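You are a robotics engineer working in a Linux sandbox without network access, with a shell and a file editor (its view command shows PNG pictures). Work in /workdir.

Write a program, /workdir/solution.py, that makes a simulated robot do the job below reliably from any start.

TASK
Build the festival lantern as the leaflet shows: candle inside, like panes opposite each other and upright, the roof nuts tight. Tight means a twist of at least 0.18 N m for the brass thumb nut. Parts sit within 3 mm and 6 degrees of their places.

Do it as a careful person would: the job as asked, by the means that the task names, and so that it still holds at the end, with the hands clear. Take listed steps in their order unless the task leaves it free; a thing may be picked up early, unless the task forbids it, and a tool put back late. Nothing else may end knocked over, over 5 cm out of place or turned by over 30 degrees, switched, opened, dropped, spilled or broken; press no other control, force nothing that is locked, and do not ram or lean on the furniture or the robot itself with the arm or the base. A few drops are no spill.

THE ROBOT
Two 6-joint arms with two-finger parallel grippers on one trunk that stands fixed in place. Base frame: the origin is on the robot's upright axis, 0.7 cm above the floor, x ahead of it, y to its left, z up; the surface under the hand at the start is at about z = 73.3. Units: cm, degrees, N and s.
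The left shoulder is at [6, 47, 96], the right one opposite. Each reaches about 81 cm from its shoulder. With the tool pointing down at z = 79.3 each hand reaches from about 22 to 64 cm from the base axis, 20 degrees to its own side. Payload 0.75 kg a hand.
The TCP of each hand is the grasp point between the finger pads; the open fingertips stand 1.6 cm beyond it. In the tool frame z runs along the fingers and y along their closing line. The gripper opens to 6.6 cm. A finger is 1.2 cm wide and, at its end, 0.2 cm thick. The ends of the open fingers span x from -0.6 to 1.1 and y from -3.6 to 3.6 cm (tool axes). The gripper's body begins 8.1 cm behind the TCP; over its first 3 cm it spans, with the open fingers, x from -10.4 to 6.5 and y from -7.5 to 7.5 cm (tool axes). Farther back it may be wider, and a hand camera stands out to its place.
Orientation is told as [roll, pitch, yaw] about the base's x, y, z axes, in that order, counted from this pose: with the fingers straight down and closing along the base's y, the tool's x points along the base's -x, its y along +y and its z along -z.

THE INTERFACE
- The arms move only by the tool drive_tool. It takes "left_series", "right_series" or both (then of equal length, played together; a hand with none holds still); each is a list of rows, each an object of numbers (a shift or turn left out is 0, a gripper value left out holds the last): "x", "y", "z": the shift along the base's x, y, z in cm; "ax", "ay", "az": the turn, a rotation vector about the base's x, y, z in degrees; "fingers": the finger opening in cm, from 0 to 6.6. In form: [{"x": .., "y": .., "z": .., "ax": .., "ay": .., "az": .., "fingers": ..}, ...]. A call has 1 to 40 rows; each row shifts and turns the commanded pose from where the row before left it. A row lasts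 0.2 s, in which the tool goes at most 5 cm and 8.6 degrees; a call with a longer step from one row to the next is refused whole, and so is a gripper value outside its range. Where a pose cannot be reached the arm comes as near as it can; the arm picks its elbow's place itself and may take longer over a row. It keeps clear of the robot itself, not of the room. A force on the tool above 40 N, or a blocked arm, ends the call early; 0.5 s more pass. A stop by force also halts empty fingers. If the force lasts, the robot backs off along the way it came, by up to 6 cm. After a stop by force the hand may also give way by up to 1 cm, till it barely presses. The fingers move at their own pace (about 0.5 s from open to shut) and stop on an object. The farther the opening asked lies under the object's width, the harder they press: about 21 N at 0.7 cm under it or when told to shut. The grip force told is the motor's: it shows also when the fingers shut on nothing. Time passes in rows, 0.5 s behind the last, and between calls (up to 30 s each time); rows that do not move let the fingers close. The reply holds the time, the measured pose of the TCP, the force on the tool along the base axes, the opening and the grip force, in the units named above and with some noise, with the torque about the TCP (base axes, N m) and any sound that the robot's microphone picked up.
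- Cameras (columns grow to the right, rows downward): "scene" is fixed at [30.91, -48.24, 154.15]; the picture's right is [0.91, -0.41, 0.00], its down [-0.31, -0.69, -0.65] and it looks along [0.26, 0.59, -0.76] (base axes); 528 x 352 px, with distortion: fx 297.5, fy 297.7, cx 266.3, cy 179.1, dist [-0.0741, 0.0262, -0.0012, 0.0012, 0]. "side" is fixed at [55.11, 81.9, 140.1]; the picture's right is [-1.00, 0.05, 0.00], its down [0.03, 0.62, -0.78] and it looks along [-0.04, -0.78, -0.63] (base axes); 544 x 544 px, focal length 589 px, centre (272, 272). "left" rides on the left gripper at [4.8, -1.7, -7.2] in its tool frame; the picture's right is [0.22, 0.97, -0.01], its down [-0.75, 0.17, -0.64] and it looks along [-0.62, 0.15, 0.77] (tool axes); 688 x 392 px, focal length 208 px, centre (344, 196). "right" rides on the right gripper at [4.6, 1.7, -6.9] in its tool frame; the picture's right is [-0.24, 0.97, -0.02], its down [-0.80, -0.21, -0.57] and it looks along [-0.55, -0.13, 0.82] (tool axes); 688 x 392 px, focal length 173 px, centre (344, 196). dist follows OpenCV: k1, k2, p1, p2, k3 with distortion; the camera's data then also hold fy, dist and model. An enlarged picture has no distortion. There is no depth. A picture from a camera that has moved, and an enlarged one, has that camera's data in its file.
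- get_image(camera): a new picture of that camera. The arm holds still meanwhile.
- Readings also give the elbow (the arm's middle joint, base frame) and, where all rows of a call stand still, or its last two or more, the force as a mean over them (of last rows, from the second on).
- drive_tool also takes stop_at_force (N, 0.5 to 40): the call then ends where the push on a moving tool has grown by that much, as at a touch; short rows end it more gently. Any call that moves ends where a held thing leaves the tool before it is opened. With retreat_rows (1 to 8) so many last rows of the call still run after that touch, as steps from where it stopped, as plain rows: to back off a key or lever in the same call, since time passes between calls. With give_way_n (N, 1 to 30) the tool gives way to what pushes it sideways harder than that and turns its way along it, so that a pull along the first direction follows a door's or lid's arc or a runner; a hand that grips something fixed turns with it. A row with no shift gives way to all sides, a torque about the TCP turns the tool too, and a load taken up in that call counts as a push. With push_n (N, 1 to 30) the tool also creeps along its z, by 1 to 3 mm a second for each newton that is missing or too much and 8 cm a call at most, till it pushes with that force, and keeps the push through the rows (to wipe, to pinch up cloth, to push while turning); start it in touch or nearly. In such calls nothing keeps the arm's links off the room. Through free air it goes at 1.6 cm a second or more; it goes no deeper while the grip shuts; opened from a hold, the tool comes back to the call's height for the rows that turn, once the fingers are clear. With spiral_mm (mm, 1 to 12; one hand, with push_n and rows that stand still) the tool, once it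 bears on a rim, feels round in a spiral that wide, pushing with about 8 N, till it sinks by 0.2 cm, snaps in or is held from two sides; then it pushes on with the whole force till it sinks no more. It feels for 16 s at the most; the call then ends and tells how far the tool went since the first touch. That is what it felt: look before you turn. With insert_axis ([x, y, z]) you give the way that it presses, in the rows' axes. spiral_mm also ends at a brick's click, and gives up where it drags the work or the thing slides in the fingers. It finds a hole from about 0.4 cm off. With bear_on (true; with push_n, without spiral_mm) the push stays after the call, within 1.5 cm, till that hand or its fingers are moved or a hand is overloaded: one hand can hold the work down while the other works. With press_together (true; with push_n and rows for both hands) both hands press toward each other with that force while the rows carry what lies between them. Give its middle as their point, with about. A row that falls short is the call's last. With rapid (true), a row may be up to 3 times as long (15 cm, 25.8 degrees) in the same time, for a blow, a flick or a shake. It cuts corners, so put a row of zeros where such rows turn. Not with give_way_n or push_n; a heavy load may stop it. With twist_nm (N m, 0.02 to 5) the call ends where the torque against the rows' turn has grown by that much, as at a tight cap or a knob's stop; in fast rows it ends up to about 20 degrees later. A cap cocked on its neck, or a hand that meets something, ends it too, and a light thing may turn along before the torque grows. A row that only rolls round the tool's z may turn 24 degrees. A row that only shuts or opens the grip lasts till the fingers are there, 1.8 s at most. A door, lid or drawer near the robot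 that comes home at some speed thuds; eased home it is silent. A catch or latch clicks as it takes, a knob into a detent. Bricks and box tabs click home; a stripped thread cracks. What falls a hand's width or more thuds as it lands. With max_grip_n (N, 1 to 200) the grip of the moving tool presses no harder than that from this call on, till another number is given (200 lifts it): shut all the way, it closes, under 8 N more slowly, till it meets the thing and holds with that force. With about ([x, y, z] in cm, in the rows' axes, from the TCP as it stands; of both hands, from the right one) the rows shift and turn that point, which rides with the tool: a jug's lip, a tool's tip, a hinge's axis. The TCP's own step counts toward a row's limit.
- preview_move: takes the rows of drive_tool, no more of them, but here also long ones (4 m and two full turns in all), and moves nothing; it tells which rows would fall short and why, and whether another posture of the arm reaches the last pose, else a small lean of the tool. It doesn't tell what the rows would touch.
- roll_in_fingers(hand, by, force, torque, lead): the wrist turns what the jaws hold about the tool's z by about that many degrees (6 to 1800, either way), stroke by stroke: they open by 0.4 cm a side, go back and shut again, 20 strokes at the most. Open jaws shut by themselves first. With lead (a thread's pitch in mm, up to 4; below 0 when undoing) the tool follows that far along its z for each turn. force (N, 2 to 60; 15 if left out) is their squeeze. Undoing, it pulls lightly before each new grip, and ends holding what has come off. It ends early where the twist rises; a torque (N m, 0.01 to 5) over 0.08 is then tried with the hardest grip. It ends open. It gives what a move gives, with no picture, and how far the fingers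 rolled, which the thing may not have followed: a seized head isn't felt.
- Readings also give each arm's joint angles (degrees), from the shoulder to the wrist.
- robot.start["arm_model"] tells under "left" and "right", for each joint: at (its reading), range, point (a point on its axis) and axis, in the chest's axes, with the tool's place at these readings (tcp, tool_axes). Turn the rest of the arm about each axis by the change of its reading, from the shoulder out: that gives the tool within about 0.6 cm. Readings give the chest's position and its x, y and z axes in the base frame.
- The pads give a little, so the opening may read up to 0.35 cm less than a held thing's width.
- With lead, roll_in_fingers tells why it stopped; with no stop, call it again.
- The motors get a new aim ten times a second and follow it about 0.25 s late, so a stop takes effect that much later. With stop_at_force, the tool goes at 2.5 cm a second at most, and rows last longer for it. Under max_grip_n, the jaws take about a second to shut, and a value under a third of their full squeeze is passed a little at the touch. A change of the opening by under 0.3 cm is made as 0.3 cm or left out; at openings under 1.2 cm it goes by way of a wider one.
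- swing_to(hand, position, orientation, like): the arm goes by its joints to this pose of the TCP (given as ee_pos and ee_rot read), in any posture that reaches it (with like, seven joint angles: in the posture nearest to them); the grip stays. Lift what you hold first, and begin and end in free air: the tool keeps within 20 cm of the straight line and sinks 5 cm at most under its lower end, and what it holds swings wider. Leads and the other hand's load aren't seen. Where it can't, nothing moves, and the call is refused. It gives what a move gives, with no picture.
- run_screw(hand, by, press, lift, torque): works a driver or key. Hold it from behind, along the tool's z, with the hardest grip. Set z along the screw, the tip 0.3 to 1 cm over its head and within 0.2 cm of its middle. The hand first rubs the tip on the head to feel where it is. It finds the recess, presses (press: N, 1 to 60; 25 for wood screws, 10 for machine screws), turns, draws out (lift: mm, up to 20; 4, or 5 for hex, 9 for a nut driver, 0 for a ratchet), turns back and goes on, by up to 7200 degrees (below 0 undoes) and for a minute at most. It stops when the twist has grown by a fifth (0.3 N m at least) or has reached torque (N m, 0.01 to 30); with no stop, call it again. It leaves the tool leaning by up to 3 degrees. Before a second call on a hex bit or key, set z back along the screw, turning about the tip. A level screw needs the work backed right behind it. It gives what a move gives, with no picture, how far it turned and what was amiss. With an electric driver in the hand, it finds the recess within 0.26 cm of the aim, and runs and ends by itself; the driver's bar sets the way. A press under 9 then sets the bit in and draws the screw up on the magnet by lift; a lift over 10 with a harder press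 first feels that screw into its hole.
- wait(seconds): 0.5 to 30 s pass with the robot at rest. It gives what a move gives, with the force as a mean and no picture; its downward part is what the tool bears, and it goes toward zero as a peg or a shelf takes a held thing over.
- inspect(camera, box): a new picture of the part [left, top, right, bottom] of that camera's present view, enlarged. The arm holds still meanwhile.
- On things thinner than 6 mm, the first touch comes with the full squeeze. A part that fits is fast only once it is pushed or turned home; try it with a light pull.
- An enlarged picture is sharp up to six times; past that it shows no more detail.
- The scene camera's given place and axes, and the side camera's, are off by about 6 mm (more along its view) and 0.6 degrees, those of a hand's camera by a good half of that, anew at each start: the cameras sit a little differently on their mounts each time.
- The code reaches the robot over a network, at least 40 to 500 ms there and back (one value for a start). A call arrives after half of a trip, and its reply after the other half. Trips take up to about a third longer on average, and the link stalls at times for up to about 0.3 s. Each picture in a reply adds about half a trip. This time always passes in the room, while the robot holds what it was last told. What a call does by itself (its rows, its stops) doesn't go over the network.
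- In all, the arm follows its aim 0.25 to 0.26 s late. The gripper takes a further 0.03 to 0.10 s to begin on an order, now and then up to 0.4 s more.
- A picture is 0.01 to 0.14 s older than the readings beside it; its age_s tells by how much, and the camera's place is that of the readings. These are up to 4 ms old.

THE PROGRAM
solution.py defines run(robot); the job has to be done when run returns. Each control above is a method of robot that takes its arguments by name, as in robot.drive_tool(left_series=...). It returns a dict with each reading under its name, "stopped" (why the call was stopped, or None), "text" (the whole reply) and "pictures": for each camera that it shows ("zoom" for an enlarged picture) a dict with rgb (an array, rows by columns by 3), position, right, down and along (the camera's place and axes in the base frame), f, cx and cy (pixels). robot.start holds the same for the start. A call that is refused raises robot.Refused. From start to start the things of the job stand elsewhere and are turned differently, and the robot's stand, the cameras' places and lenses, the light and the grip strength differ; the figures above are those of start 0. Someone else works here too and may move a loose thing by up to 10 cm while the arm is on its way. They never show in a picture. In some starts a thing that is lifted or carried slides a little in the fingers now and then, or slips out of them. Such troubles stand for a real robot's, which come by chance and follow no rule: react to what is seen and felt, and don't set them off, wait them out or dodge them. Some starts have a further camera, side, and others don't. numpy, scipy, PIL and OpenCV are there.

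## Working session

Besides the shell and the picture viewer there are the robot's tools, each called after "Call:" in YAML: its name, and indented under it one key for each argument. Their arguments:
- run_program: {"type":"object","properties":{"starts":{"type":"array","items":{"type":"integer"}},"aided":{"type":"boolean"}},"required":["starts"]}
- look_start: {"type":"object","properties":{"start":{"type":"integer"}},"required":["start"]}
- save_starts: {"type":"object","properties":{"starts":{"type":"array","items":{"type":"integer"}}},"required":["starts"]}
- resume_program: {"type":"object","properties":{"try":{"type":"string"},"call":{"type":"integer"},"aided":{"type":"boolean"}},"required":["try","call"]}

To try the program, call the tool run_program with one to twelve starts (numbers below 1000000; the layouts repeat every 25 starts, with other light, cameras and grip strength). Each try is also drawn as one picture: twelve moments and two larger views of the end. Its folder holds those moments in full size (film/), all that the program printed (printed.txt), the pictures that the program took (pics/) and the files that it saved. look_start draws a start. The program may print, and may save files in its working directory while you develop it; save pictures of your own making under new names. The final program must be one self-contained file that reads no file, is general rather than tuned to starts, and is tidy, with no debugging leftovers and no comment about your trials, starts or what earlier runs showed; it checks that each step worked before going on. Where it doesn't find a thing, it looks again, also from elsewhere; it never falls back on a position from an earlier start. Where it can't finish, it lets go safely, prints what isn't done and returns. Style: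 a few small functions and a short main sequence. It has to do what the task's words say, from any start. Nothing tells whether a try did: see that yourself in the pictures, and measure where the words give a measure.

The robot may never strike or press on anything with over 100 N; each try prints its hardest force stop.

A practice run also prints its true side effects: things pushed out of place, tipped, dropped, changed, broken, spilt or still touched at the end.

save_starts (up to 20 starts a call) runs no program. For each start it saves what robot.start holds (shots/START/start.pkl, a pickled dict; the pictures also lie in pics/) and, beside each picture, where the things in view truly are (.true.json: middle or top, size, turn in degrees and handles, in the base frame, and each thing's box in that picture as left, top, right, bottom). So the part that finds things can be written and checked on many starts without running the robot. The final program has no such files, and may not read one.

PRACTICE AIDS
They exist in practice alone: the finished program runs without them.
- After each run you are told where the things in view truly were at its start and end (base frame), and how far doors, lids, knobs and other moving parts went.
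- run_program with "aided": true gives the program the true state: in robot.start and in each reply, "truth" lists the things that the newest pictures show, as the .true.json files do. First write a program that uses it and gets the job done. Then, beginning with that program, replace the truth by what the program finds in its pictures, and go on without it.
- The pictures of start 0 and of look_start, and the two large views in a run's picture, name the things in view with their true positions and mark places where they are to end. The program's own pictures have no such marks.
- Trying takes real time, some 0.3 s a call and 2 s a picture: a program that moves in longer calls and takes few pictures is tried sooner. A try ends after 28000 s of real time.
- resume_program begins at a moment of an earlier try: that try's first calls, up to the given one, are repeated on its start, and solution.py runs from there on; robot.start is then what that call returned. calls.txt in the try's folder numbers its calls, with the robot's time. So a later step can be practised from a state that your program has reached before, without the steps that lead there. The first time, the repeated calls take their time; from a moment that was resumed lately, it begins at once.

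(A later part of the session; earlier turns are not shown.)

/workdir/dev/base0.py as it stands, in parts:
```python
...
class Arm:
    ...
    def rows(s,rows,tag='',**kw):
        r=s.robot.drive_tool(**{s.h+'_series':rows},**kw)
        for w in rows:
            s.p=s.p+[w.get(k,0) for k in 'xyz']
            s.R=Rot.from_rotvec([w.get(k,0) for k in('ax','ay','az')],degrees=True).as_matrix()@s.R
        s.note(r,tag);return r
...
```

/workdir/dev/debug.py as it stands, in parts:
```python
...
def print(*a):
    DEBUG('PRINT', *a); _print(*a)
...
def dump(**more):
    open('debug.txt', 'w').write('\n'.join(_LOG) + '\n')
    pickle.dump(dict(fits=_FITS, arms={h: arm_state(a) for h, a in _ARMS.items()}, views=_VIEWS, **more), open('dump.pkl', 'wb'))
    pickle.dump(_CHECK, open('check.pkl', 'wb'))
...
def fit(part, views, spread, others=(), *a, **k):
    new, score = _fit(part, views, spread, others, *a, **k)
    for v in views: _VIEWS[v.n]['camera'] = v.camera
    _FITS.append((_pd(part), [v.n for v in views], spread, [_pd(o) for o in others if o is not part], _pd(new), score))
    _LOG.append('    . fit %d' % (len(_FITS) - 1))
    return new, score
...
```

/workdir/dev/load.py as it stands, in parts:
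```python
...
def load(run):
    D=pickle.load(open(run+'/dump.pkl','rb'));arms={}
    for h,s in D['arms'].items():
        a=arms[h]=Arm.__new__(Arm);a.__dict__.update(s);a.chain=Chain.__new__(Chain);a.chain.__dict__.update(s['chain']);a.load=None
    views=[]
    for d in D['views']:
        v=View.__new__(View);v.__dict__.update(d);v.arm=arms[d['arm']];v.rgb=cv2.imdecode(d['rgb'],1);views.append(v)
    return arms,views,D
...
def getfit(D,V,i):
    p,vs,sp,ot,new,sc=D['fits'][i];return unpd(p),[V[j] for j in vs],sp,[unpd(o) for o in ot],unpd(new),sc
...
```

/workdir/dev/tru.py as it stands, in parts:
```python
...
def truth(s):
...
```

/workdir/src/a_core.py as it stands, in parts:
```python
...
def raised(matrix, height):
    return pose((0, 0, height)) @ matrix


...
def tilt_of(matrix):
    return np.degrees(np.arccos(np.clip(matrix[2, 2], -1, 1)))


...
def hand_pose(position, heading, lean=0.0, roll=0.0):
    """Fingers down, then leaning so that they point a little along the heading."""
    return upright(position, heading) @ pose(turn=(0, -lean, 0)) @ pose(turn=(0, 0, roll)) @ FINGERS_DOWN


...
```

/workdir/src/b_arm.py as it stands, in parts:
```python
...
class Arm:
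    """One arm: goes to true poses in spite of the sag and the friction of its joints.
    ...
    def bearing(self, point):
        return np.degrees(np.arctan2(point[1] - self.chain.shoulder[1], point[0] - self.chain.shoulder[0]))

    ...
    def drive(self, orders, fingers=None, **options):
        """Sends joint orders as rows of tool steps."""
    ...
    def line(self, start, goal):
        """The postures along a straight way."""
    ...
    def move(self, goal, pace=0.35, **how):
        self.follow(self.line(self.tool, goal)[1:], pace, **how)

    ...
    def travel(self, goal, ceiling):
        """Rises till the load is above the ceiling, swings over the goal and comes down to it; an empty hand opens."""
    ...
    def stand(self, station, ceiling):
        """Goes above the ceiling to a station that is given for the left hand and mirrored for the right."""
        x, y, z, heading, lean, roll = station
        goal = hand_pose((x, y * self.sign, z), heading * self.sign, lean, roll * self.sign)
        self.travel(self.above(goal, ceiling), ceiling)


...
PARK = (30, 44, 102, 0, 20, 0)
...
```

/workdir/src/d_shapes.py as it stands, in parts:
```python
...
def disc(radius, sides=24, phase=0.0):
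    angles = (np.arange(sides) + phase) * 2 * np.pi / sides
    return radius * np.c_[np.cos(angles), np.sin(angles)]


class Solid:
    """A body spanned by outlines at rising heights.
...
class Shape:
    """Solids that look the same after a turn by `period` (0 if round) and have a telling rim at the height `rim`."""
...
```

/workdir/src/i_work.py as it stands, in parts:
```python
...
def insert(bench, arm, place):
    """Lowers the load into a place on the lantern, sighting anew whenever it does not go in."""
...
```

```bash
cd /workdir && awk '/== step 10 /{f=1} f' runs/042_start21/debug.txt | grep -v 'view\|fit' | awk '/seen/{c++} c>=1 && c<=4' | grep -v ' r n' | cut -c1-170 | head -60
```

```text
  seen [-0.08 -0.01  1.35 -0.35 -0.21 -0.03]
    . t1291.3 l n4 [39.11  3.53 91.8 ] lag[ 0.1   1.34 -0.8   0.13  0.5  -0.18] gap 2.38 23N F[-2.8, 4.1, -0.7] T0.02  
    . t1292.7 l n4 [39.07  3.63 91.18] lag[ 0.09  0.68 -0.27  0.05 -0.27  0.11] gap 2.38 23N F[-4.9, 6.6, -1.6] T-0.03  
    . t1294.0 l n4 [39.11  3.65 90.8 ] lag[ 0.05  0.41  0.16 -0.03 -0.1   0.24] gap 2.38 23N F[1.5, -1.2, -0.2] T-0.03  
   down 0.35 [-0.05  0.06  0.25] 0.95
    . t1295.4 l n4 [39.13  3.61 90.78] lag[-0.01  0.82  0.28  0.01 -0.16  0.21] gap 2.38 23N F[0.7, -1.0, 8.3] T-0.03  
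   down 0.05 [-0.02  0.02  0.24] 9.45
    . t1297.2 l n6 [39.12  3.62 92.29] lag[-0.   -0.92 -0.38  0.    0.05  0.23] gap 2.38 23N F[-0.9, 0.3, -2.7] T0.00  
    . t1298.6 l n4 [39.16  3.58 91.91] lag[ 0.   -0.66  0.26 -0.02  0.03  0.18] gap 2.38 24N F[5.7, -6.4, 0.1] T-0.02  
  measure base 0.55 [ 0.01  0.    0.03  0.05  0.18 -0.14] [31.18  5.28 73.89]
  measure base 0.72 [ 0.03  0.06 -0.03  0.06 -0.    0.26] [31.18  5.35 73.86]
  measure nut 0.76 [ 0.02  0.01 -0.   -0.29  0.08  0.  ] [38.93  3.94 90.12]
  seen [ 0.01 -0.06  1.38 -0.31 -0.14 -0.03]
    . t1305.3 l n4 [39.09  3.67 91.35] lag[-0.02  0.72  0.17  0.21 -0.11 -0.21] gap 2.38 23N F[-2.4, 2.9, -0.4] T0.05  
    . t1306.7 l n4 [39.14  3.62 91.08] lag[-0.02  0.54  0.1   0.15  0.16  0.14] gap 2.38 22N F[2.4, -3.2, 1.7] T-0.01  
    . t1308.0 l n4 [39.13  3.65 90.81] lag[ 0.04  0.62  0.21  0.01 -0.03 -0.13] gap 2.38 23N F[2.3, -1.8, -2.1] T-0.02  
   down 0.35 [-0.03  0.01  0.28] -2.75
    . t1309.4 l n4 [39.13  3.65 90.8 ] lag[ 0.08  0.66  0.6  -0.11 -0.5  -0.23] gap 2.38 23N F[-3.6, 4.5, 0.6] T-0.04  
   down 0.05 [-0.03  0.01  0.27] -0.05
    . t1311.0 l n5 [39.16  3.63 90.79] lag[ 0.07  0.89  0.98 -0.1  -0.88 -0.24] gap 2.38 24N F[0.7, -0.9, 11.4] T-0.05  
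   down -0.25 [ 0.   -0.01  0.26] 10.75
    . t1312.7 l n6 [39.27  3.71 92.31] lag[-0.13 -0.96 -0.25 -0.02  0.07 -0.24] gap 2.38 23N F[0.2, 0.4, -2.3] T0.01  
    . t1314.1 l n4 [39.25  3.61 92.05] lag[-0.18 -0.85  0.79  0.09 -0.33 -0.08] gap 2.38 24N F[6.2, -7.2, 0.3] T0.00  
  measure base 0.53 [ 0.02 -0.01  0.02  0.1   0.19  0.15] [31.19  5.35 73.89]
  measure base 0.73 [ 0.03  0.02 -0.02  0.05  0.    0.39] [31.21  5.39 73.86]
  measure nut 0.74 [-0.    0.02 -0.01 -0.49  0.   -0.  ] [39.    4.   90.24]
  seen [ 0.03 -0.12  1.5  -0.47 -0.3  -0.44]
    . t1321.0 l n4 [39.25  3.57 91.77] lag[-0.04  1.18 -0.49  0.09  0.15 -0.25] gap 2.38 23N F[-3.1, 1.8, -0.7] T-0.02  
    . t1322.4 l n4 [39.26  3.57 91.36] lag[-0.    0.83  0.47  0.05 -0.18 -0.25] gap 2.38 24N F[-0.2, -0.7, 1.3] T-0.02  
    . t1323.8 l n4 [39.32  3.49 91.09] lag[-0.    0.75  0.66  0.04 -0.09 -0.17] gap 2.38 23N F[0.9, -1.6, 1.1] T0.03  
   down 0.35 [ 0.08 -0.12  0.55] 0.80
    . t1325.3 l n5 [39.34  3.47 91.04] lag[-0.02  1.    0.61  0.1  -0.03 -0.18] gap 2.38 24N F[2.4, -3.2, 11.9] T0.00  
   down 0.05 [ 0.11 -0.14  0.49] 11.60
    . t1327.1 l n6 [39.09  3.8  91.98] lag[ 0.1  -0.73 -1.31  0.13  0.73 -0.12] gap 2.38 23N F[0.5, -0.4, -2.9] T0.01  
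    . t1328.5 l n4 [39.23  3.65 92.07] lag[ 0.09  0.59 -0.24  0.08 -0.06  0.15] gap 2.38 23N F[-4.1, 5.1, -1.8] T0.04  
  measure base 0.54 [-0.03 -0.03  0.03  0.06  0.16 -0.42] [31.2   5.35 73.89]
  measure base 0.71 [ 0.02  0.03 -0.03  0.06 -0.01  0.32] [31.2   5.38 73.86]
  measure nut 0.78 [-0.01 -0.01  0.03 -0.08  0.    0.  ] [38.97  4.03 90.3 ]
  seen [ 0.02 -0.07  1.56 -0.21 -0.1   0.28]
    . t1335.4 l n5 [39.23  3.8  91.47] lag[ 0.17  0.68  0.4  -0.01 -0.25  0.33] gap 2.38 23N F[1.9, -3.1, 1.3] T0.01  
    . t1336.8 l n4 [39.29  3.75 91.48] lag[ 0.13  0.71  0.8  -0.12 -0.51  0.4 ] gap 2.38 23N F[0.7, -0.1, 1.2] T-0.02  
    . t1338.3 l n5 [39.17  3.69 90.94] lag[ 0.22  0.59  0.7  -0.02 -0.43 -0.11] gap 2.38 23N F[0.6, -1.1, 1.5] T0.00  
   down 0.35 [-0.12 -0.11  0.43] 0.25
    . t1339.7 l n4 [39.17  3.71 90.78] lag[ 0.28 -0.09  0.61 -0.02 -0.43 -0.3 ] gap 2.38 22N F[1.5, -2.9, 4.0] T-0.04  
   down 0.05 [-0.12 -0.09  0.27] 2.75
    . t1341.3 l n5 [39.18  3.71 90.77] lag[ 0.24  1.03  0.73  0.   -0.6  -0.46] gap 2.38 24N F[-0.8, 0.5, 9.2] T-0.04  
   down -0.25 [-0.11 -0.11  0.26] 7.95
    . t1343.1 l n6 [39.22  3.71 92.2 ] lag[ 0.02 -0.69 -0.59  0.09  0.4  -0.31] gap 2.38 23N F[-0.7, 1.2, -2.8] T-0.01  
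    . t1344.4 l n4 [39.27  3.65 92.13] lag[-0.02 -0.5   0.83  0.07 -0.38 -0.33] gap 2.38 23N F[4.2, -5.0, 0.9] T-0.01  
  measure base 0.53 [ 0.03  0.    0.01  0.15  0.13 -0.41] [31.22  5.4  73.87]
  measure base 0.75 [-0.04 -0.07 -0.01  0.05  0.03 -0.14] [31.23  5.33 73.85]
  measure nut 0.74 [-0.01  0.04 -0.03 -0.42 -0.01 -0.  ] [38.98  4.07 90.33]
```

```bash
cd /workdir && cat dev/build.sh; for i in 4 5 6 7 8 9 10 11 12; do echo "--- e$i"; tail -n 14 exp/e$i.py | cut -c1-170; done | head -130
```

```text
#!/bin/bash
cd /workdir; cat src/*.py dev/debug.py "$@" > solution.py && python3 -m py_compile solution.py && echo built
--- e4
    for roll,gap in((-30,2.2),(15,2.2),(60,2.2),(105,2.2),(150,2.2),(120,0),(120,6.6),(30,6.6),(-60,6.6)):
        L.swing(hand_pose([44,22,98],-40,0,roll),fingers=gap);L.drive([L.order]*2);p=L.tool[:3,3]
        R.look(ball(p+[0,0,3],5));R.look(ball(p+[0,0,8],12));L.look()
    R.swing(hand_pose([36,-25,100],45,10));R.park()
    B=g('base')[0]@pose((0,0,-7.6));b=B[:3,3]
    rods=carry(B,np.c_[box(5.45),[7.5]*4]);rod=min(rods,key=lambda p:length(p[:2]-[20,12]))
    h=L.bearing(rod)+wrapped(yaw_of(B)-L.bearing(rod),90)
    G=hand_pose(rod,h,20)@pose((0,0,-1.2))
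    L.swing(raised(G@pose((0,0,-8)),10),fingers=4);L.move(G@pose((0,0,-5)));L.move(G,pace=.4)
    L.drive([L.order]*4,fingers=0);L.look()
    way=unit(np.array([31,7])-b[:2]);end=np.r_[np.array([31,7])+7.7*way,rod[2]]
    L.move(hand_pose(end,h,5)@pose((0,0,-1.2)),pace=.4,learn=False);L.look();DEBUG(L.angles)
    L.drive([L.order]*4,fingers=4);L.move(raised(L.tool,12));L.park();robot.get_image(camera='scene');robot.get_image(camera='side')
  finally: dump()
--- e5

def run(robot):
  try:
    arms=L,R=Arm(robot,'left'),Arm(robot,'right')
    R.park()
    for a in arms: a.survey()
  finally: dump()
--- e6
    try: print(len(open('/workdir/cal/22.pkl','rb').read()))
    except Exception as e: print(e)
    arms=L,R=Arm(robot,'left'),Arm(robot,'right');parts=preset(robot,arms)
    R.park()
    base=parts[0];B=base.placed;b=B[:3,3]
    rods=carry(B,np.c_[RODS,[7.5]*4]);rod=min(rods,key=lambda p:length(p[:2]-[20,12]))
    h=L.bearing(rod)+wrapped(yaw_of(B)-L.bearing(rod),90)
    G=hand_pose(rod,h,20)@pose((-.37,0,-1.2))
    L.swing(raised(G@pose((0,0,-8)),10),fingers=4);L.move(G@pose((0,0,-5)));L.move(G,pace=.4)
    L.drive([L.order]*4,fingers=0);L.look()
    way=unit(np.array([31,7])-b[:2]);end=np.r_[np.array([31,7])+7.7*way,rod[2]]
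    L.move(hand_pose(end,h,5)@pose((-.37,0,-1.2)),pace=.4,learn=False);L.look();DEBUG(L.angles)
    L.drive([L.order]*4,fingers=4);L.move(raised(L.tool,12));L.park();robot.get_image(camera='scene')
  finally: dump()
--- e7
        seat=min(seats,key=lambda S:abs(L.posture(base.pose@S@inverse(hold))[5]))
        entry=13*s
        L.move(base.pose@seat@pose((0,0,entry+2.5))@inverse(hold))
        hold=align(L,post,hold,base,seat,entry,parts)
        for z in (entry-.7,entry-1.5,entry-2.2,entry-3,entry-4,4,1,0,-.3):
            g=base.pose@seat@pose((0,0,z));L.move(g@inverse(hold),pace=.3,learn=False)
            e=rel(g,L.tool@hold);DEBUG('down',z,e)
            if e[2]>.6: L.look();return
        L.drive([L.order],fingers=4);L.move(raised(L.tool,6),pace=.5)
        post.pose=base.pose@seat;post.pivot=pose()
    V=relook(L,base,parts,SEATED)
    for p in posts: measure(p,V,np.array([.2,.2,.3,.3,.3,5,0]),parts);DEBUG(rel(base.pose,p.pose))
    L.park()
  finally: dump(parts=[(p.name,p.pose,p.scale) for p in parts])
--- e8
def run(robot):
  try:
    arms=L,R=Arm(robot,'left'),Arm(robot,'right');R.park()
    for mode in('none','q1.5','end1.2','end3','end1x4','still','swing'):
      rng=np.random.default_rng(1);out=[]
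      while len(out)<7:
        p=np.array([30,3,rng.choice([90,99])])+rng.uniform(-7,7,3)*[1,1,0];g=hand_pose(p,L.bearing(p)+rng.uniform(-50,50),rng.uniform(0,25))
        if not L.reaches(raised(g,4)): continue
        tip=inverse(g)@raised(g,-11);L.swing(raised(g,3.5));row=[]
        for h in (2.5,2,1.6,1.1,.7,.35,0):
            fol(L,raised(g,h),mode);row.append(np.r_[step_between(raised(g,h)@tip,L.tool@tip),L.angles-L.posture(raised(g,h))])
        out.append(row[2:])
      print(mode,np.sqrt(np.mean(np.square(out),(0,1))))
  finally: dump()
--- e9
        hold=pick(L,pane,parts,9.7*s,h,lean,.8,cant=0 if lean<20 else 8)
        seats=[upright((0,0,0),side)@upright(np.r_[0,5.5,FLOOR]*s,a) for a in(0,180)]
        seat=min(seats,key=lambda S:abs(L.posture(base.pose@S@inverse(hold))[5]))
        insert(L,R,pane,hold,base,seat,11.5*s,parts)
        L.drive([L.order],fingers=2);L.move(raised(L.tool,6),pace=.5)
        pane.pose=base.pose@seat;build_on(base,pane,parts)
    L.park()
    roof=[p for p in parts if p.shape is ROOF][0]
    hold=pick(R,roof,parts,5*s,R.bearing(roof.pose[:3,3]),30,2.2,up=18)
    seats=[upright((0,0,13.7*s),a) for a in(0,90,180,270)]
    seat=min(seats,key=lambda S:abs(R.posture(base.pose@S@inverse(hold))[5]))
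    insert(R,L,roof,hold,base,seat,1.5*s,parts)
    R.drive([R.order],fingers=4);R.move(raised(R.tool,6),pace=.5);roof.pose=base.pose@seat
  finally: dump(parts=[(p.name,p.pose,p.scale) for p in every])
--- e10
    R.drive([R.order],fingers=4);R.move(raised(R.tool,6),pace=.5);roof.pose=base.pose@seat;build_on(base,roof,parts)
    R.move(pose((0,-12,0))@R.tool)
    nut=[p for p in parts if p.shape is NUT][1]
    hold=pick(R,nut,parts,1.0*s,R.bearing(nut.pose[:3,3]),0,2.4,up=19)
    rod=min(RODS,key=lambda r:length(carry(base.placed,[*r,0])-R.chain.shoulder))
    seat=upright(np.r_[rod,14.3]*s,yaw_of(nut.pose)-yaw_of(base.pose)+30);entry=.9*s
    at=lambda z:base.pose@seat@pose((0,0,z))@inverse(hold)
    R.move(at(entry+3));R.move(at(entry+1.4),pace=.3);R.move(at(entry+.9),pace=.3)
    hold=sight(R,L,nut,hold,base,seat,entry,parts)
    for z in (.5,.25,0,-.2,-.4,-.6,-.8,-1):
        R.move(at(entry+z),pace=.2,learn=z>0);DEBUG('down',z,rel(at(entry)@hold,R.tool@hold),R.reply['right_ft_force'])
        if push(R)>5: break
    sight(R,L,nut,hold,base,seat,entry,parts)
  finally: dump(parts=[(p.name,p.pose,p.scale) for p in every],hold=hold)
--- e11

def run(robot):
    L=Arm(robot,'left')
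    L.swing(hand_pose((54,18,104),-15,50))
    z=robot.inspect(camera='left',box=[150,0,520,230])['pictures']['zoom']['rgb']
    cv2.imwrite('zoom.png',z[::-1,::-1,::-1])
--- e12
    def turn(r0,r1,**k): R.follow([R.posture(at(a)) for a in np.linspace(r0,r1,int(abs(r1-r0)/5)+2)[1:]],**k)
    done=0
    for stroke in range(4):
        R.drive([R.order],fingers=0)
        while r>-160 and done<14:
            r1=max(r-(4 if done else 12),-160);turn(r,r1,learn=False,pace=2);r=r1
            T=R.reply['right_wrist_torque']
            if abs(T[2])>.1 or done: done+=1;DEBUG('r',stroke,r,(R.tool@PAD)[:3,3]-c,T,R.reply['right_ft_force'],(R.order-R.sag-R.angles)[5],R.gap,R.reply['right_finger_f
        L.look(np.r_[parts[0].corners,[c+3]])
        R.drive([R.order],fingers=4)
        if done>=14: break
        turn(r,160,pace=1.2);r=160
    R.move(raised(R.tool,5));R.look()
  finally: dump()
```

```bash
cd /workdir && cat > exp/j1.py <<'E'

def _run(robot):
    L,R=Arm(robot,'left'),Arm(robot,'right');L.stand(PARK,0)
    p=np.array([33,2,90.]);g=hand_pose(p,R.bearing(p),10);R.travel(raised(g,3),0);R.move(raised(g,1.5));R.move(g)
    out={}
    for j,st in ((0,.06),(1,.15),(2,.12),(3,.1),(4,.1)):
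        rec=[]
        for d in [1]*10+[-1]*20+[1]*20:
            o=R.order.copy();o[j]+=d*st;R.drive([o]);rec.append(np.r_[R.order,R.angles,R.reply['right_ft_force']])
        out[j]=np.array(rec)
    pickle.dump(out,open('j.pkl','wb'))
E
dev/build.sh exp/j1.py
```

```text
built
```

Call:
run_program:
  starts: [0,14,21]

```text
start 0: the program ran to its end; ended at 255 s after 256 calls; force stops 0; side effects: none; picture: runs/043_start0/film.png
truly, at the start (base frame, cm): lantern base middle [59.2, 9.7, 80.8], turned -99.0 degrees; grooved post middle [47.3, 45.4, 80.0], turned 91.0 degrees; grooved post middle [54.0, 45.9, 80.0], turned -35.0 degrees; grooved post middle [59.1, 42.8, 80.0], turned -69.0 degrees; grooved post middle [64.3, 43.8, 80.0], turned -117.0 degrees; red lantern pane middle [49.1, 30.9, 79.9], turned -83.0 degrees; yellow lantern pane middle [60.9, 32.2, 79.9], turned -83.0 degrees; red lantern pane middle [55.0, 31.6, 79.9], turned -83.0 degrees; yellow lantern pane middle [66.8, 32.9, 79.9], turned -83.0 degrees; battery candle middle [56.8, -27.2, 76.9], turned 111.0 degrees; lantern roof middle [62.1, -13.7, 76.3], turned -94.0 degrees; brass thumb nut middle [46.4, -4.9, 74.2], turned 81.0 degrees; brass thumb nut middle [47.5, -10.3, 74.2], turned 72.0 degrees; brass thumb nut middle [41.1, -15.6, 74.2], turned 49.0 degrees; brass thumb nut middle [47.2, -27.4, 74.2], turned 61.0 degrees; pine parts board middle [57.7, 36.4, 74.8], turned -83.0 degrees
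truly, at the end (base frame, cm): lantern base middle [59.2, 9.7, 80.8], turned -99.0 degrees; grooved post middle [47.3, 45.4, 80.0], turned 91.0 degrees; grooved post middle [54.0, 45.9, 80.0], turned -35.0 degrees; grooved post middle [59.1, 42.8, 80.0], turned -69.0 degrees; grooved post middle [64.3, 43.8, 80.0], turned -117.0 degrees; red lantern pane middle [49.1, 30.9, 79.9], turned -83.0 degrees; yellow lantern pane middle [60.9, 32.2, 79.9], turned -83.0 degrees; red lantern pane middle [55.0, 31.6, 79.9], turned -83.0 degrees; yellow lantern pane middle [66.8, 32.9, 79.9], turned -83.0 degrees; battery candle middle [56.8, -27.2, 76.9], turned 111.0 degrees; lantern roof middle [62.1, -13.7, 76.3], turned -94.0 degrees; brass thumb nut middle [46.4, -4.9, 74.2], turned 81.0 degrees; brass thumb nut middle [47.5, -10.3, 74.2], turned 72.0 degrees; brass thumb nut middle [41.1, -15.6, 74.2], turned 49.0 degrees; brass thumb nut middle [47.2, -27.4, 74.2], turned 61.0 degrees; pine parts board middle [57.7, 36.4, 74.8], turned -83.0 degrees

start 14: the program ran to its end; ended at 270 s after 256 calls; force stops 0; side effects: none; picture: runs/043_start14/film.png
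truly, at the start (base frame, cm): lantern base middle [58.0, 10.0, 82.6], turned -73.0 degrees; grooved post middle [45.4, 40.9, 81.7], turned -80.0 degrees; grooved post middle [52.0, 43.4, 81.7], turned -7.0 degrees; grooved post middle [60.1, 41.3, 81.7], turned 179.0 degrees; grooved post middle [65.9, 41.0, 81.7], turned 140.0 degrees; red lantern pane middle [48.2, 28.6, 81.6], turned -85.0 degrees; yellow lantern pane middle [61.0, 29.7, 81.6], turned -85.0 degrees; red lantern pane middle [54.6, 29.1, 81.6], turned -85.0 degrees; yellow lantern pane middle [67.4, 30.2, 81.6], turned -85.0 degrees; battery candle middle [73.1, -25.3, 78.4], turned 125.0 degrees; lantern roof middle [63.9, -10.3, 77.7], turned -81.0 degrees; brass thumb nut middle [46.0, -4.0, 75.4], turned 143.0 degrees; brass thumb nut middle [52.1, -13.0, 75.4], turned 71.0 degrees; brass thumb nut middle [48.6, -20.1, 75.4], turned 80.0 degrees; brass thumb nut middle [55.6, -24.9, 75.4], turned 91.0 degrees; small socket wheel middle [26.2, 79.2, 76.1], turned -80.0 degrees
truly, at the end (base frame, cm): lantern base middle [58.0, 10.0, 82.6], turned -73.0 degrees; grooved post middle [45.4, 40.9, 81.7], turned -80.0 degrees; grooved post middle [52.0, 43.4, 81.7], turned -7.0 degrees; grooved post middle [60.1, 41.3, 81.7], turned 179.0 degrees; grooved post middle [65.9, 41.0, 81.7], turned 140.0 degrees; red lantern pane middle [48.2, 28.6, 81.6], turned -85.0 degrees; yellow lantern pane middle [61.0, 29.7, 81.6], turned -85.0 degrees; red lantern pane middle [54.6, 29.1, 81.6], turned -85.0 degrees; yellow lantern pane middle [67.4, 30.2, 81.6], turned -85.0 degrees; battery candle middle [73.1, -25.3, 78.4], turned 125.0 degrees; lantern roof middle [63.9, -10.3, 77.7], turned -81.0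 degrees; brass thumb nut middle [46.0, -4.0, 75.4], turned 143.0 degrees; brass thumb nut middle [52.1, -13.0, 75.4], turned 71.0 degrees; brass thumb nut middle [48.6, -20.1, 75.4], turned 80.0 degrees; brass thumb nut middle [55.6, -24.9, 75.4], turned 91.0 degrees; pine parts board middle [57.6, 34.3, 76.1], turned -85.0 degrees

start 21: the program ran to its end; ended at 206 s after 256 calls; force stops 0; side effects: none; picture: runs/043_start21/film.png
truly, at the start (base frame, cm): lantern base middle [62.8, 12.7, 81.5], turned -56.0 degrees; grooved post middle [41.4, 40.7, 80.7], turned 124.0 degrees; grooved post middle [44.6, 44.5, 80.7], turned -21.0 degrees; grooved post middle [50.3, 41.1, 80.7], turned 82.0 degrees; grooved post middle [58.1, 40.9, 80.7], turned 34.0 degrees; red lantern pane middle [40.2, 30.0, 80.6], turned -89.0 degrees; yellow lantern pane middle [52.3, 30.3, 80.6], turned -89.0 degrees; red lantern pane middle [46.3, 30.1, 80.6], turned -89.0 degrees; yellow lantern pane middle [58.3, 30.4, 80.6], turned -89.0 degrees; battery candle middle [60.9, -28.4, 77.6], turned 126.0 degrees; lantern roof middle [65.3, -14.5, 76.9], turned -69.0 degrees; brass thumb nut middle [39.9, 1.1, 74.8], turned 97.0 degrees; brass thumb nut middle [48.8, -13.6, 74.8], turned 61.0 degrees; brass thumb nut middle [49.3, -21.1, 74.8], turned 67.0 degrees; brass thumb nut middle [38.7, -19.0, 74.8], turned 94.0 degrees; pine parts board middle [49.0, 34.7, 75.4], turned -89.0 degrees
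truly, at the end (base frame, cm): lantern base middle [62.8, 12.7, 81.5], turned -56.0 degrees; grooved post middle [41.4, 40.7, 80.7], turned 124.0 degrees; grooved post middle [44.6, 44.5, 80.7], turned -21.0 degrees; grooved post middle [50.3, 41.1, 80.7], turned 82.0 degrees; grooved post middle [58.1, 40.9, 80.7], turned 34.0 degrees; red lantern pane middle [40.2, 30.0, 80.6], turned -89.0 degrees; yellow lantern pane middle [52.3, 30.3, 80.6], turned -89.0 degrees; red lantern pane middle [46.3, 30.1, 80.6], turned -89.0 degrees; yellow lantern pane middle [58.3, 30.4, 80.6], turned -89.0 degrees; battery candle middle [60.9, -28.4, 77.6], turned 126.0 degrees; lantern roof middle [65.3, -14.5, 76.9], turned -69.0 degrees; brass thumb nut middle [39.9, 1.1, 74.8], turned 97.0 degrees; brass thumb nut middle [48.8, -13.6, 74.8], turned 61.0 degrees; brass thumb nut middle [49.3, -21.1, 74.8], turned 67.0 degrees; brass thumb nut middle [38.7, -19.0, 74.8], turned 94.0 degrees; pine parts board middle [49.0, 34.7, 75.4], turned -89.0 degrees
```

```bash
cd /workdir && cat > /tmp/p.py <<'E'
import pickle,numpy as np,cv2
im=np.full((900,1500,3),255,np.uint8)
for r,s in enumerate((0,14,21)):
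    o=pickle.load(open(f'runs/043_start{s}/j.pkl','rb'))
    for j,a in o.items():
        x=a[:,j]-a[:,j].mean();y=a[:,6+j]-a[:,6+j].mean();k=130/np.abs(x).max()
        P=np.c_[150+300*j+x*k,150+300*r-y*k].astype(np.int32)
        cv2.line(im,(20+300*j,280+300*r),(280+300*j,20+300*r),(200,200,200))
        cv2.polylines(im,[P],False,(200,0,0));[cv2.circle(im,tuple(map(int,p)),2,(0,0,255),-1) for p in P]
        cv2.putText(im,'j%d +-%.2f'%(j,np.abs(x).max()),(10+300*j,20+300*r),0,.5,(0,0,0))
cv2.imwrite('/tmp/s.png',im)
E
python3 /tmp/p.py
```

```text
(no output)
```

View /tmp/s.png

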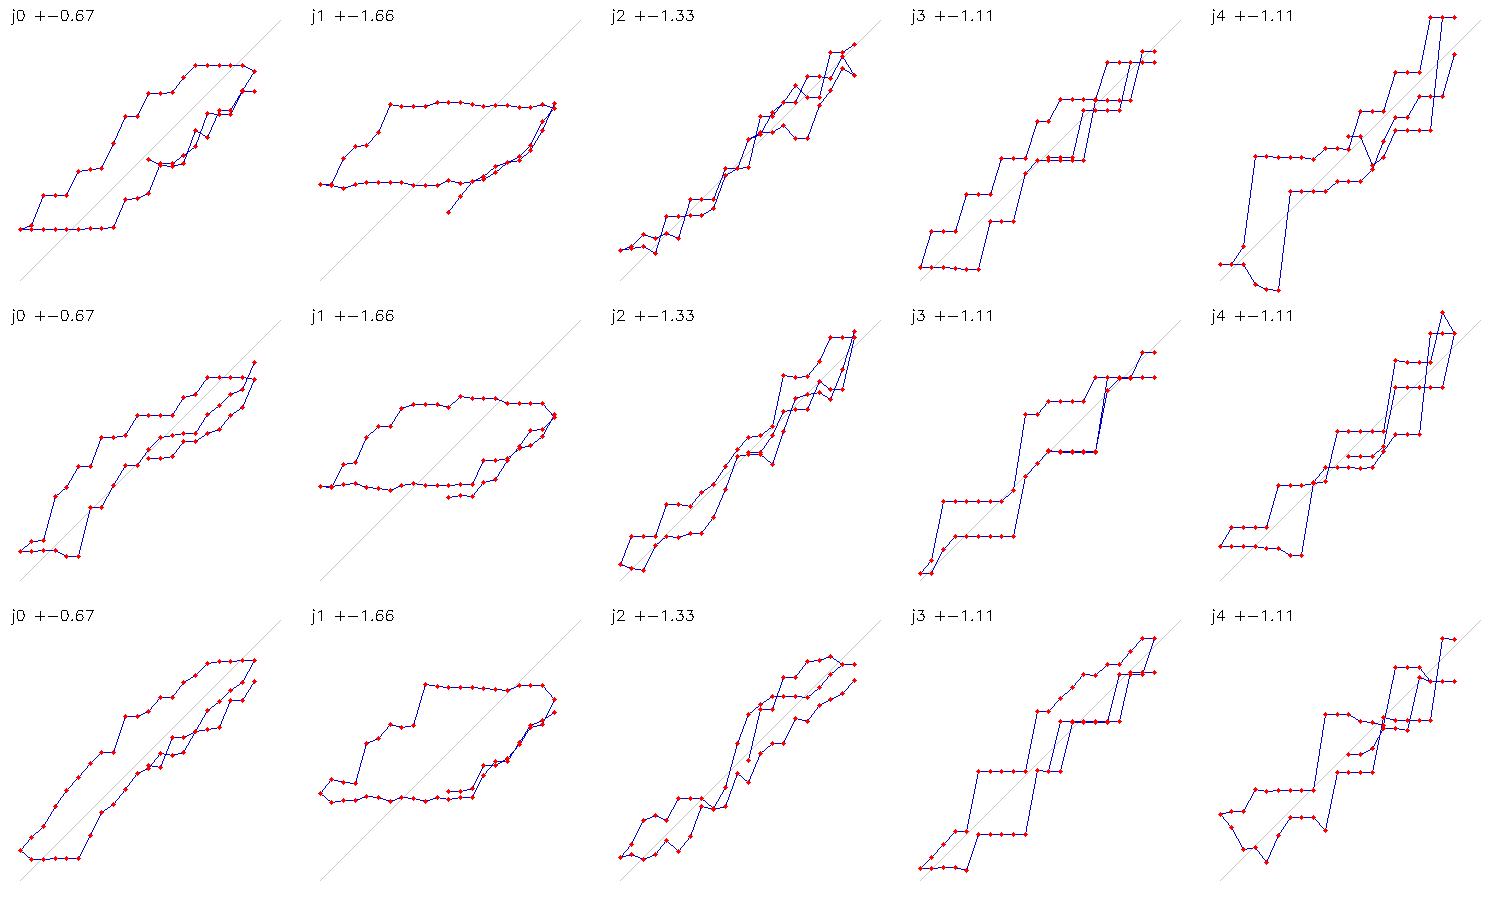

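```bash
cd /workdir && cat > /tmp/n4.py <<'E'
import pickle,numpy as np
from itertools import groupby
from scipy.optimize import minimize
np.set_printoptions(suppress=True,precision=2,linewidth=200)
R=[r for r in pickle.load(open('/tmp/nut.pkl','rb')) if r['down']]
X=[]
for n,(key,g) in enumerate(groupby(R,lambda r:(r['run'],r['k']))):
    g=list(g)[:8];rows=[]
    for r in g:
        ray=(r['nut'][:3,3]-r['cam'][:3,3])[:2];ray/=np.linalg.norm(ray);M=np.array([[*ray,0],[-ray[1],ray[0],0],[0,0,1]])*np.array([1,1 if r['side']=='right' else -1,1])[:,None]
        off=r['down'][-1][:3]-r['tr'][-1][0];P=np.array([M@(t[0]+off) for t in r['tr']]);z=P[-1,2]
        if z>.66 or z<-.1 or .345<z<.41: continue
        pre=P[np.argmax(P[:,2]<.66)]
        rows.append([*pre[:2],*(M@(r['obs']-r['own']))[:2],z<.37,n])
    if not rows: continue
    X+=rows;rows=np.array(rows)
    print(key,'obs-own',rows[:,2:4].mean(0),'in',rows[rows[:,4]>0,:2].round(2).tolist(),'\n      miss',rows[rows[:,4]==0,:2].round(2).tolist())
X=np.array(X)
def nll(p):
    d=np.linalg.norm(X[:,:2]-p[0]*X[:,2:4]-p[1:3],axis=1);q=1/(1+np.exp((d-p[3])/p[4]));return -np.sum(np.log(np.where(X[:,4]>0,q,1-q)+1e-3))
o=minimize(nll,[.5,0,0,.12,.03],method='Nelder-Mead');print(o.x,o.fun,len(X))
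for a in (0,.5,1):
    o=minimize(lambda p:nll(np.r_[a,p]),[0.01,0.01,.12,.03],method='Nelder-Mead');print(a,o.x,o.fun)
    o=minimize(lambda p:nll(np.r_[a,0,0,p]),[.12,.03],method='Nelder-Mead');print(a,'nobias',o.x,o.fun)
E
python3 /tmp/n4.py
```

```text
('042_start0', 1) obs-own [-0.1 -0. ] in [[0.02, -0.01]] 
      miss [[0.04, -0.03]]
('042_start0', 2) obs-own [ 0.07 -0.07] in [[0.04, -0.0]] 
      miss []
('042_start0', 3) obs-own [-0.15  0.12] in [[-0.08, -0.01], [-0.12, -0.04]] 
      miss [[0.11, -0.01], [-0.07, -0.02], [0.18, -0.07], [-0.06, 0.09], [-0.1, -0.05], [0.16, 0.06]]
('042_start11', 1) obs-own [-0.16 -0.03] in [[-0.09, -0.02]] 
      miss []
('042_start11', 3) obs-own [-0.13  0.04] in [[-0.04, 0.08], [-0.15, -0.05], [-0.11, 0.02], [0.03, 0.06]] 
      miss [[0.06, -0.02], [0.13, 0.02], [-0.01, 0.0]]
('042_start11', 4) obs-own [-0.13  0.1 ] in [] 
      miss [[0.08, 0.01], [0.09, 0.11], [-0.12, -0.02], [-0.01, -0.06], [-0.25, 0.09], [-0.11, -0.09], [-0.02, 0.02], [-0.15, -0.09]]
('042_start14', 1) obs-own [-0.22 -0.08] in [[0.02, -0.07], [-0.12, -0.05], [0.04, 0.11]] 
      miss [[0.08, -0.04], [0.13, 0.03]]
('042_start14', 2) obs-own [-0.2  -0.03] in [[0.01, 0.06], [-0.13, 0.05], [-0.02, -0.15]] 
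      miss [[-0.18, -0.0]]
('042_start15', 1) obs-own [-0.13  0.08] in [[-0.06, -0.0]] 
      miss [[-0.01, -0.09], [-0.02, -0.05], [-0.15, -0.03]]
('042_start15', 3) obs-own [-0.09 -0.01] in [[-0.07, 0.0], [-0.01, -0.03], [-0.03, -0.08]] 
      miss []
('042_start15', 4) obs-own [-0.04 -0.01] in [[-0.02, -0.17]] 
      miss []
('042_start21', 1) obs-own [-0.01 -0.01] in [[-0.09, 0.03], [-0.0, 0.03], [-0.01, 0.06], [-0.18, -0.01], [-0.18, 0.02]] 
      miss [[0.24, 0.11], [0.19, 0.02], [0.01, 0.04]]
('042_start21', 2) obs-own [-0.02  0.03] in [[-0.13, -0.02], [-0.03, 0.06], [-0.13, 0.1], [35.19, 23.4]] 
      miss [[-0.03, -0.17], [0.03, 0.05], [0.09, 0.05], [0.06, 0.0]]
[ 0.48 -0.07  0.07  0.16  0.06] 38.18444609632736 60
0 [-0.1   0.04  0.12  0.06] 40.396167089300405
0 nobias [0.09 0.18] 46.95156210403262
0.5 [-0.07  0.07  0.16  0.06] 38.18718847021171
0.5 nobias [0.11 0.07] 42.80886072961221
1 [-0.24  0.41  0.56  0.08] 39.01941391668874
1 nobias [0.14 0.09] 42.05430344943097/tmp/n4.py:20: RuntimeWarning: overflow encountered in exp
  d=np.linalg.norm(X[:,:2]-p[0]*X[:,2:4]-p[1:3],axis=1);q=1/(1+np.exp((d-p[3])/p[4]));return -np.sum(np.log(np.where(X[:,4]>0,q,1-q)+1e-3))
```

```bash
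cd /workdir && cat dev/tru.py; python3 - <<'E'
import sys;sys.path.insert(0,'dev')
from tru import truth
for s in (0,11,14,15,21,3,7,9):
    T=truth(s);T=T if isinstance(T,list) else list(T.values())
    print(s,[(t['name'][-6:],t['size']) for t in T if t['name'] in('lantern base','lantern roof')],[t['size'] for t in T if 'thumb' in t['name']][:2])
E
grep -n 'measure nut' runs/042_start21/debug.txt | head -3; grep -B3 'seen' runs/042_start21/debug.txt | grep -B2 'measure nut' | grep fit | head -4;  grep -B3 'seen' runs/042_start11/debug.txt | grep -B2 'measure nut' | grep fit | head -4
```

```text
import json,glob,pickle,numpy as np
def truth(s):
    T={};seen=set()
    for f in glob.glob(f'/workdir/shots/{s%25}/pics/*.true.json')+glob.glob(f'/workdir/shots/{s%25+25}/pics/*.true.json'):
        for t in json.load(open(f))['things']:
            k=(t['name'],tuple(t['centre']))
            if k in seen: continue
            seen.add(k);n=t['name'];n={'lantern base':'base','grooved post':'post','red lantern pane':'red','yellow lantern pane':'yellow','battery candle':'candle','lantern roof':'roof','brass thumb nut':'nut'}.get(n,n)
            T.setdefault(n,[]).append(t)
    return T
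114:  measure nut 0.77 [ 0.02  0.01  0.06 -0.   -0.   -0.  ] [39.82  0.9  73.95]
119:  measure nut 0.78 [-0.01 -0.02  0.   -0.   -0.   -0.  ] [39.81  0.88 73.95]
1193:  measure nut 0.72 [-0.19 -0.17  0.11 -0.01  0.   -0.  ] [28.11 27.77 73.88]
    . fit 157
    . fit 158
    . fit 163
    . fit 164
    . fit 217
    . fit 218
    . fit 242
    . fit 243Traceback (most recent call last):
  File "<stdin>", line 5, in <module>
TypeError: list indices must be integers or slices, not str
```

```bash
cd /workdir && python3 - <<'E'
import sys;sys.path.insert(0,'dev')
from tru import truth
for s in (0,11,14,15,21,3,7,9):
    T=truth(s)
    print(s,[T[n][0]['size'] for n in('base','roof','nut') if n in T])
E
cat dev/showfit.py; python3 dev/showfit.py 042_start21 157 158
```

```text
0 [[15.5, 15.5, 15.1], [15.5, 15.5, 5.9], [2.5, 2.5, 1.8]]
11 [[16.5, 16.5, 16.1], [16.5, 16.5, 6.4], [2.6, 2.6, 2.0]]
14 [[16.8, 16.8, 16.4], [16.8, 16.8, 6.5], [2.7, 2.7, 2.0]]
15 [[14.9, 14.9, 14.5], [14.9, 14.9, 5.7], [2.4, 2.4, 1.8]]
21 [[15.7, 15.7, 15.3], [15.7, 15.7, 6.0], [2.5, 2.5, 1.9]]
3 [[14.4, 14.4, 14.1], [14.4, 14.4, 5.5], [2.3, 2.3, 1.7]]
7 [[15.7, 15.7, 15.3], [15.7, 15.7, 6.0], [2.5, 2.5, 1.9]]
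9 [[16.4, 16.4, 16.0], [16.4, 16.4, 6.3], [2.6, 2.6, 2.0]]
exec(open('/workdir/dev/load.py').read())
import os;os.path.exists("/tmp/s.png") and os.remove("/tmp/s.png")
A,V,D=load('/workdir/runs/'+sys.argv[1]);ims=[]
for i in sys.argv[2:]:
    p,vs,sp,ot,new,sc=getfit(D,V,int(i));print(i,p.name,round(sc,2),[v.n for v in vs])
    ims+=[draw1(v,new,ot,float(os.environ.get('K',1)),edges='E' in os.environ) for v in vs[:4]]
tile(ims,2)
157 nut 0.76 [167, 168]
158 nut 0.77 [167, 168]
```

View /tmp/s.png

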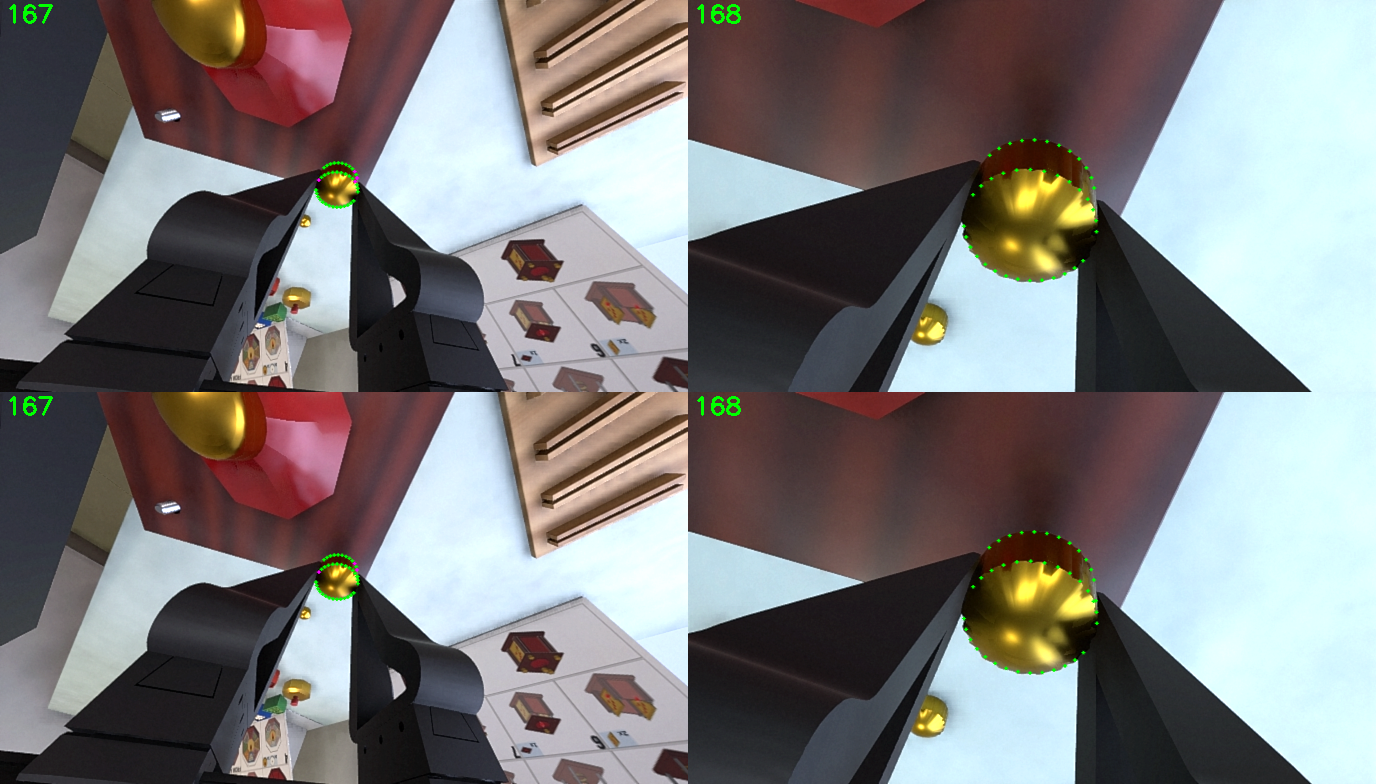

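```bash
cd /workdir && cat > /tmp/n5.py <<'E'
exec(open('/workdir/dev/load.py').read())
R=pickle.load(open('/tmp/nut.pkl','rb'))
N2=Shape(Solid((disc(1.245, 32), 0), (disc(1.245, 32), 1.2), (disc(0.6, 32), 1.72), (disc(0.1, 32), 1.85)), rim=1.2)
last=None
for r in R:
    if r['run']!=last: A=V=D=None;A,V,D=load('runs/'+r['run']);last=r['run']
    N0,vs,sp,ot,N1,a=getfit(D,V,r['f']-1)
    M,b=fit(replace(N1,shape=N2),vs,sp,ot,40);r['dn']=(M.pose-N1.pose)[:3,3];r['ab']=a,b;r['tilt']=tilt_of(M.pose)
    for v in vs: v.__dict__.pop('edges',0)
pickle.dump(R,open('/tmp/nut.pkl','wb'))
print(np.median([r['dn'] for r in R],0),np.median([r['ab'] for r in R],0))
E
OMP_NUM_THREADS=1 python3 /tmp/n5.py; sed -i "s/off=r\['down'\]\[-1\]\[:3\]-r\['tr'\]\[-1\]\[0\];/off=r['down'][-1][:3]-r['tr'][-1][0]+r['dn']*(1,1,0);/; s/if z>.66 or/if abs(P).max()>5 or z>.66 or/" /tmp/n4.py; python3 /tmp/n4.py 2>/dev/null| tail -7
python3 - <<'E'
import pickle,numpy as np
from itertools import groupby
R=[r for r in pickle.load(open('/tmp/nut.pkl','rb')) if r['down']]
for key,g in groupby(R,lambda r:(r['run'],r['k'])):
    g=list(g)[:10];print(key,' '.join('%.2f'%(r['down'][-1][2]+r['dn'][2]) for r in g),' tilt',' '.join('%.0f'%r['tilt'] for r in g))
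E
```

```text
[ 0.04  0.04 -0.09] [0.72 0.72]
[ 0.44 -0.    0.05  0.14  0.05] 30.59008927247051 59
0 [-0.04  0.04  0.13  0.06] 33.219276818829165
0 nobias [0.1  0.06] 35.56676005589785
0.5 [0.   0.06 0.15 0.05] 30.63259723750808
0.5 nobias [0.13 0.06] 31.79957083699604
1 [-1.79  2.35  3.07  0.07] 31.52643562008003
1 nobias [0.17 0.09] 33.638783395294126
('042_start0', 1) 0.36 0.00  tilt 0 0
('042_start0', 2) 0.10  tilt 1
('042_start0', 3) 0.50 0.36 0.14 0.47 0.45 0.44 0.46 0.15 0.68 0.77  tilt 1 1 0 0 1 0 1 1 4 5
('042_start11', 1) 0.10  tilt 0
('042_start11', 3) 0.43 0.21 0.24 0.49 0.20 0.48 0.14  tilt 1 2 0 1 0 0 1
('042_start11', 4) 0.50 0.47 0.45 0.44 0.47 0.46 0.47 0.47 0.41 0.54  tilt 0 0 1 1 0 1 1 1 1 0
('042_start14', 1) 0.49 0.27 0.25 0.52 0.66 0.24 0.24 0.29 0.16 0.28  tilt 0 1 0 3 3 8 6 6 5 5
('042_start14', 2) 0.27 0.39 0.20 0.43 0.52 0.40 0.73 0.29 0.24 0.19  tilt 0 0 1 2 2 2 2 1 1 4
('042_start15', 1) 0.46 0.54 0.24 0.21 0.38  tilt 0 0 0 1 1
('042_start15', 2) 1.29 0.37 0.31 -0.53  tilt 0 1 0 1
('042_start15', 3) 0.13 0.11 0.06  tilt 0 0 1
('042_start15', 4) 0.39 0.05  tilt 0 0
('042_start21', 1) 0.16 0.16 0.39 0.15 0.16 0.43 0.16 0.44 0.09 0.38  tilt 0 0 1 0 1 0 0 1 0 0
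('042_start21', 2) 0.40 0.46 0.35 0.18 0.19 0.44 0.14 0.05  tilt 0 0 0 1 0 1 0 0
```

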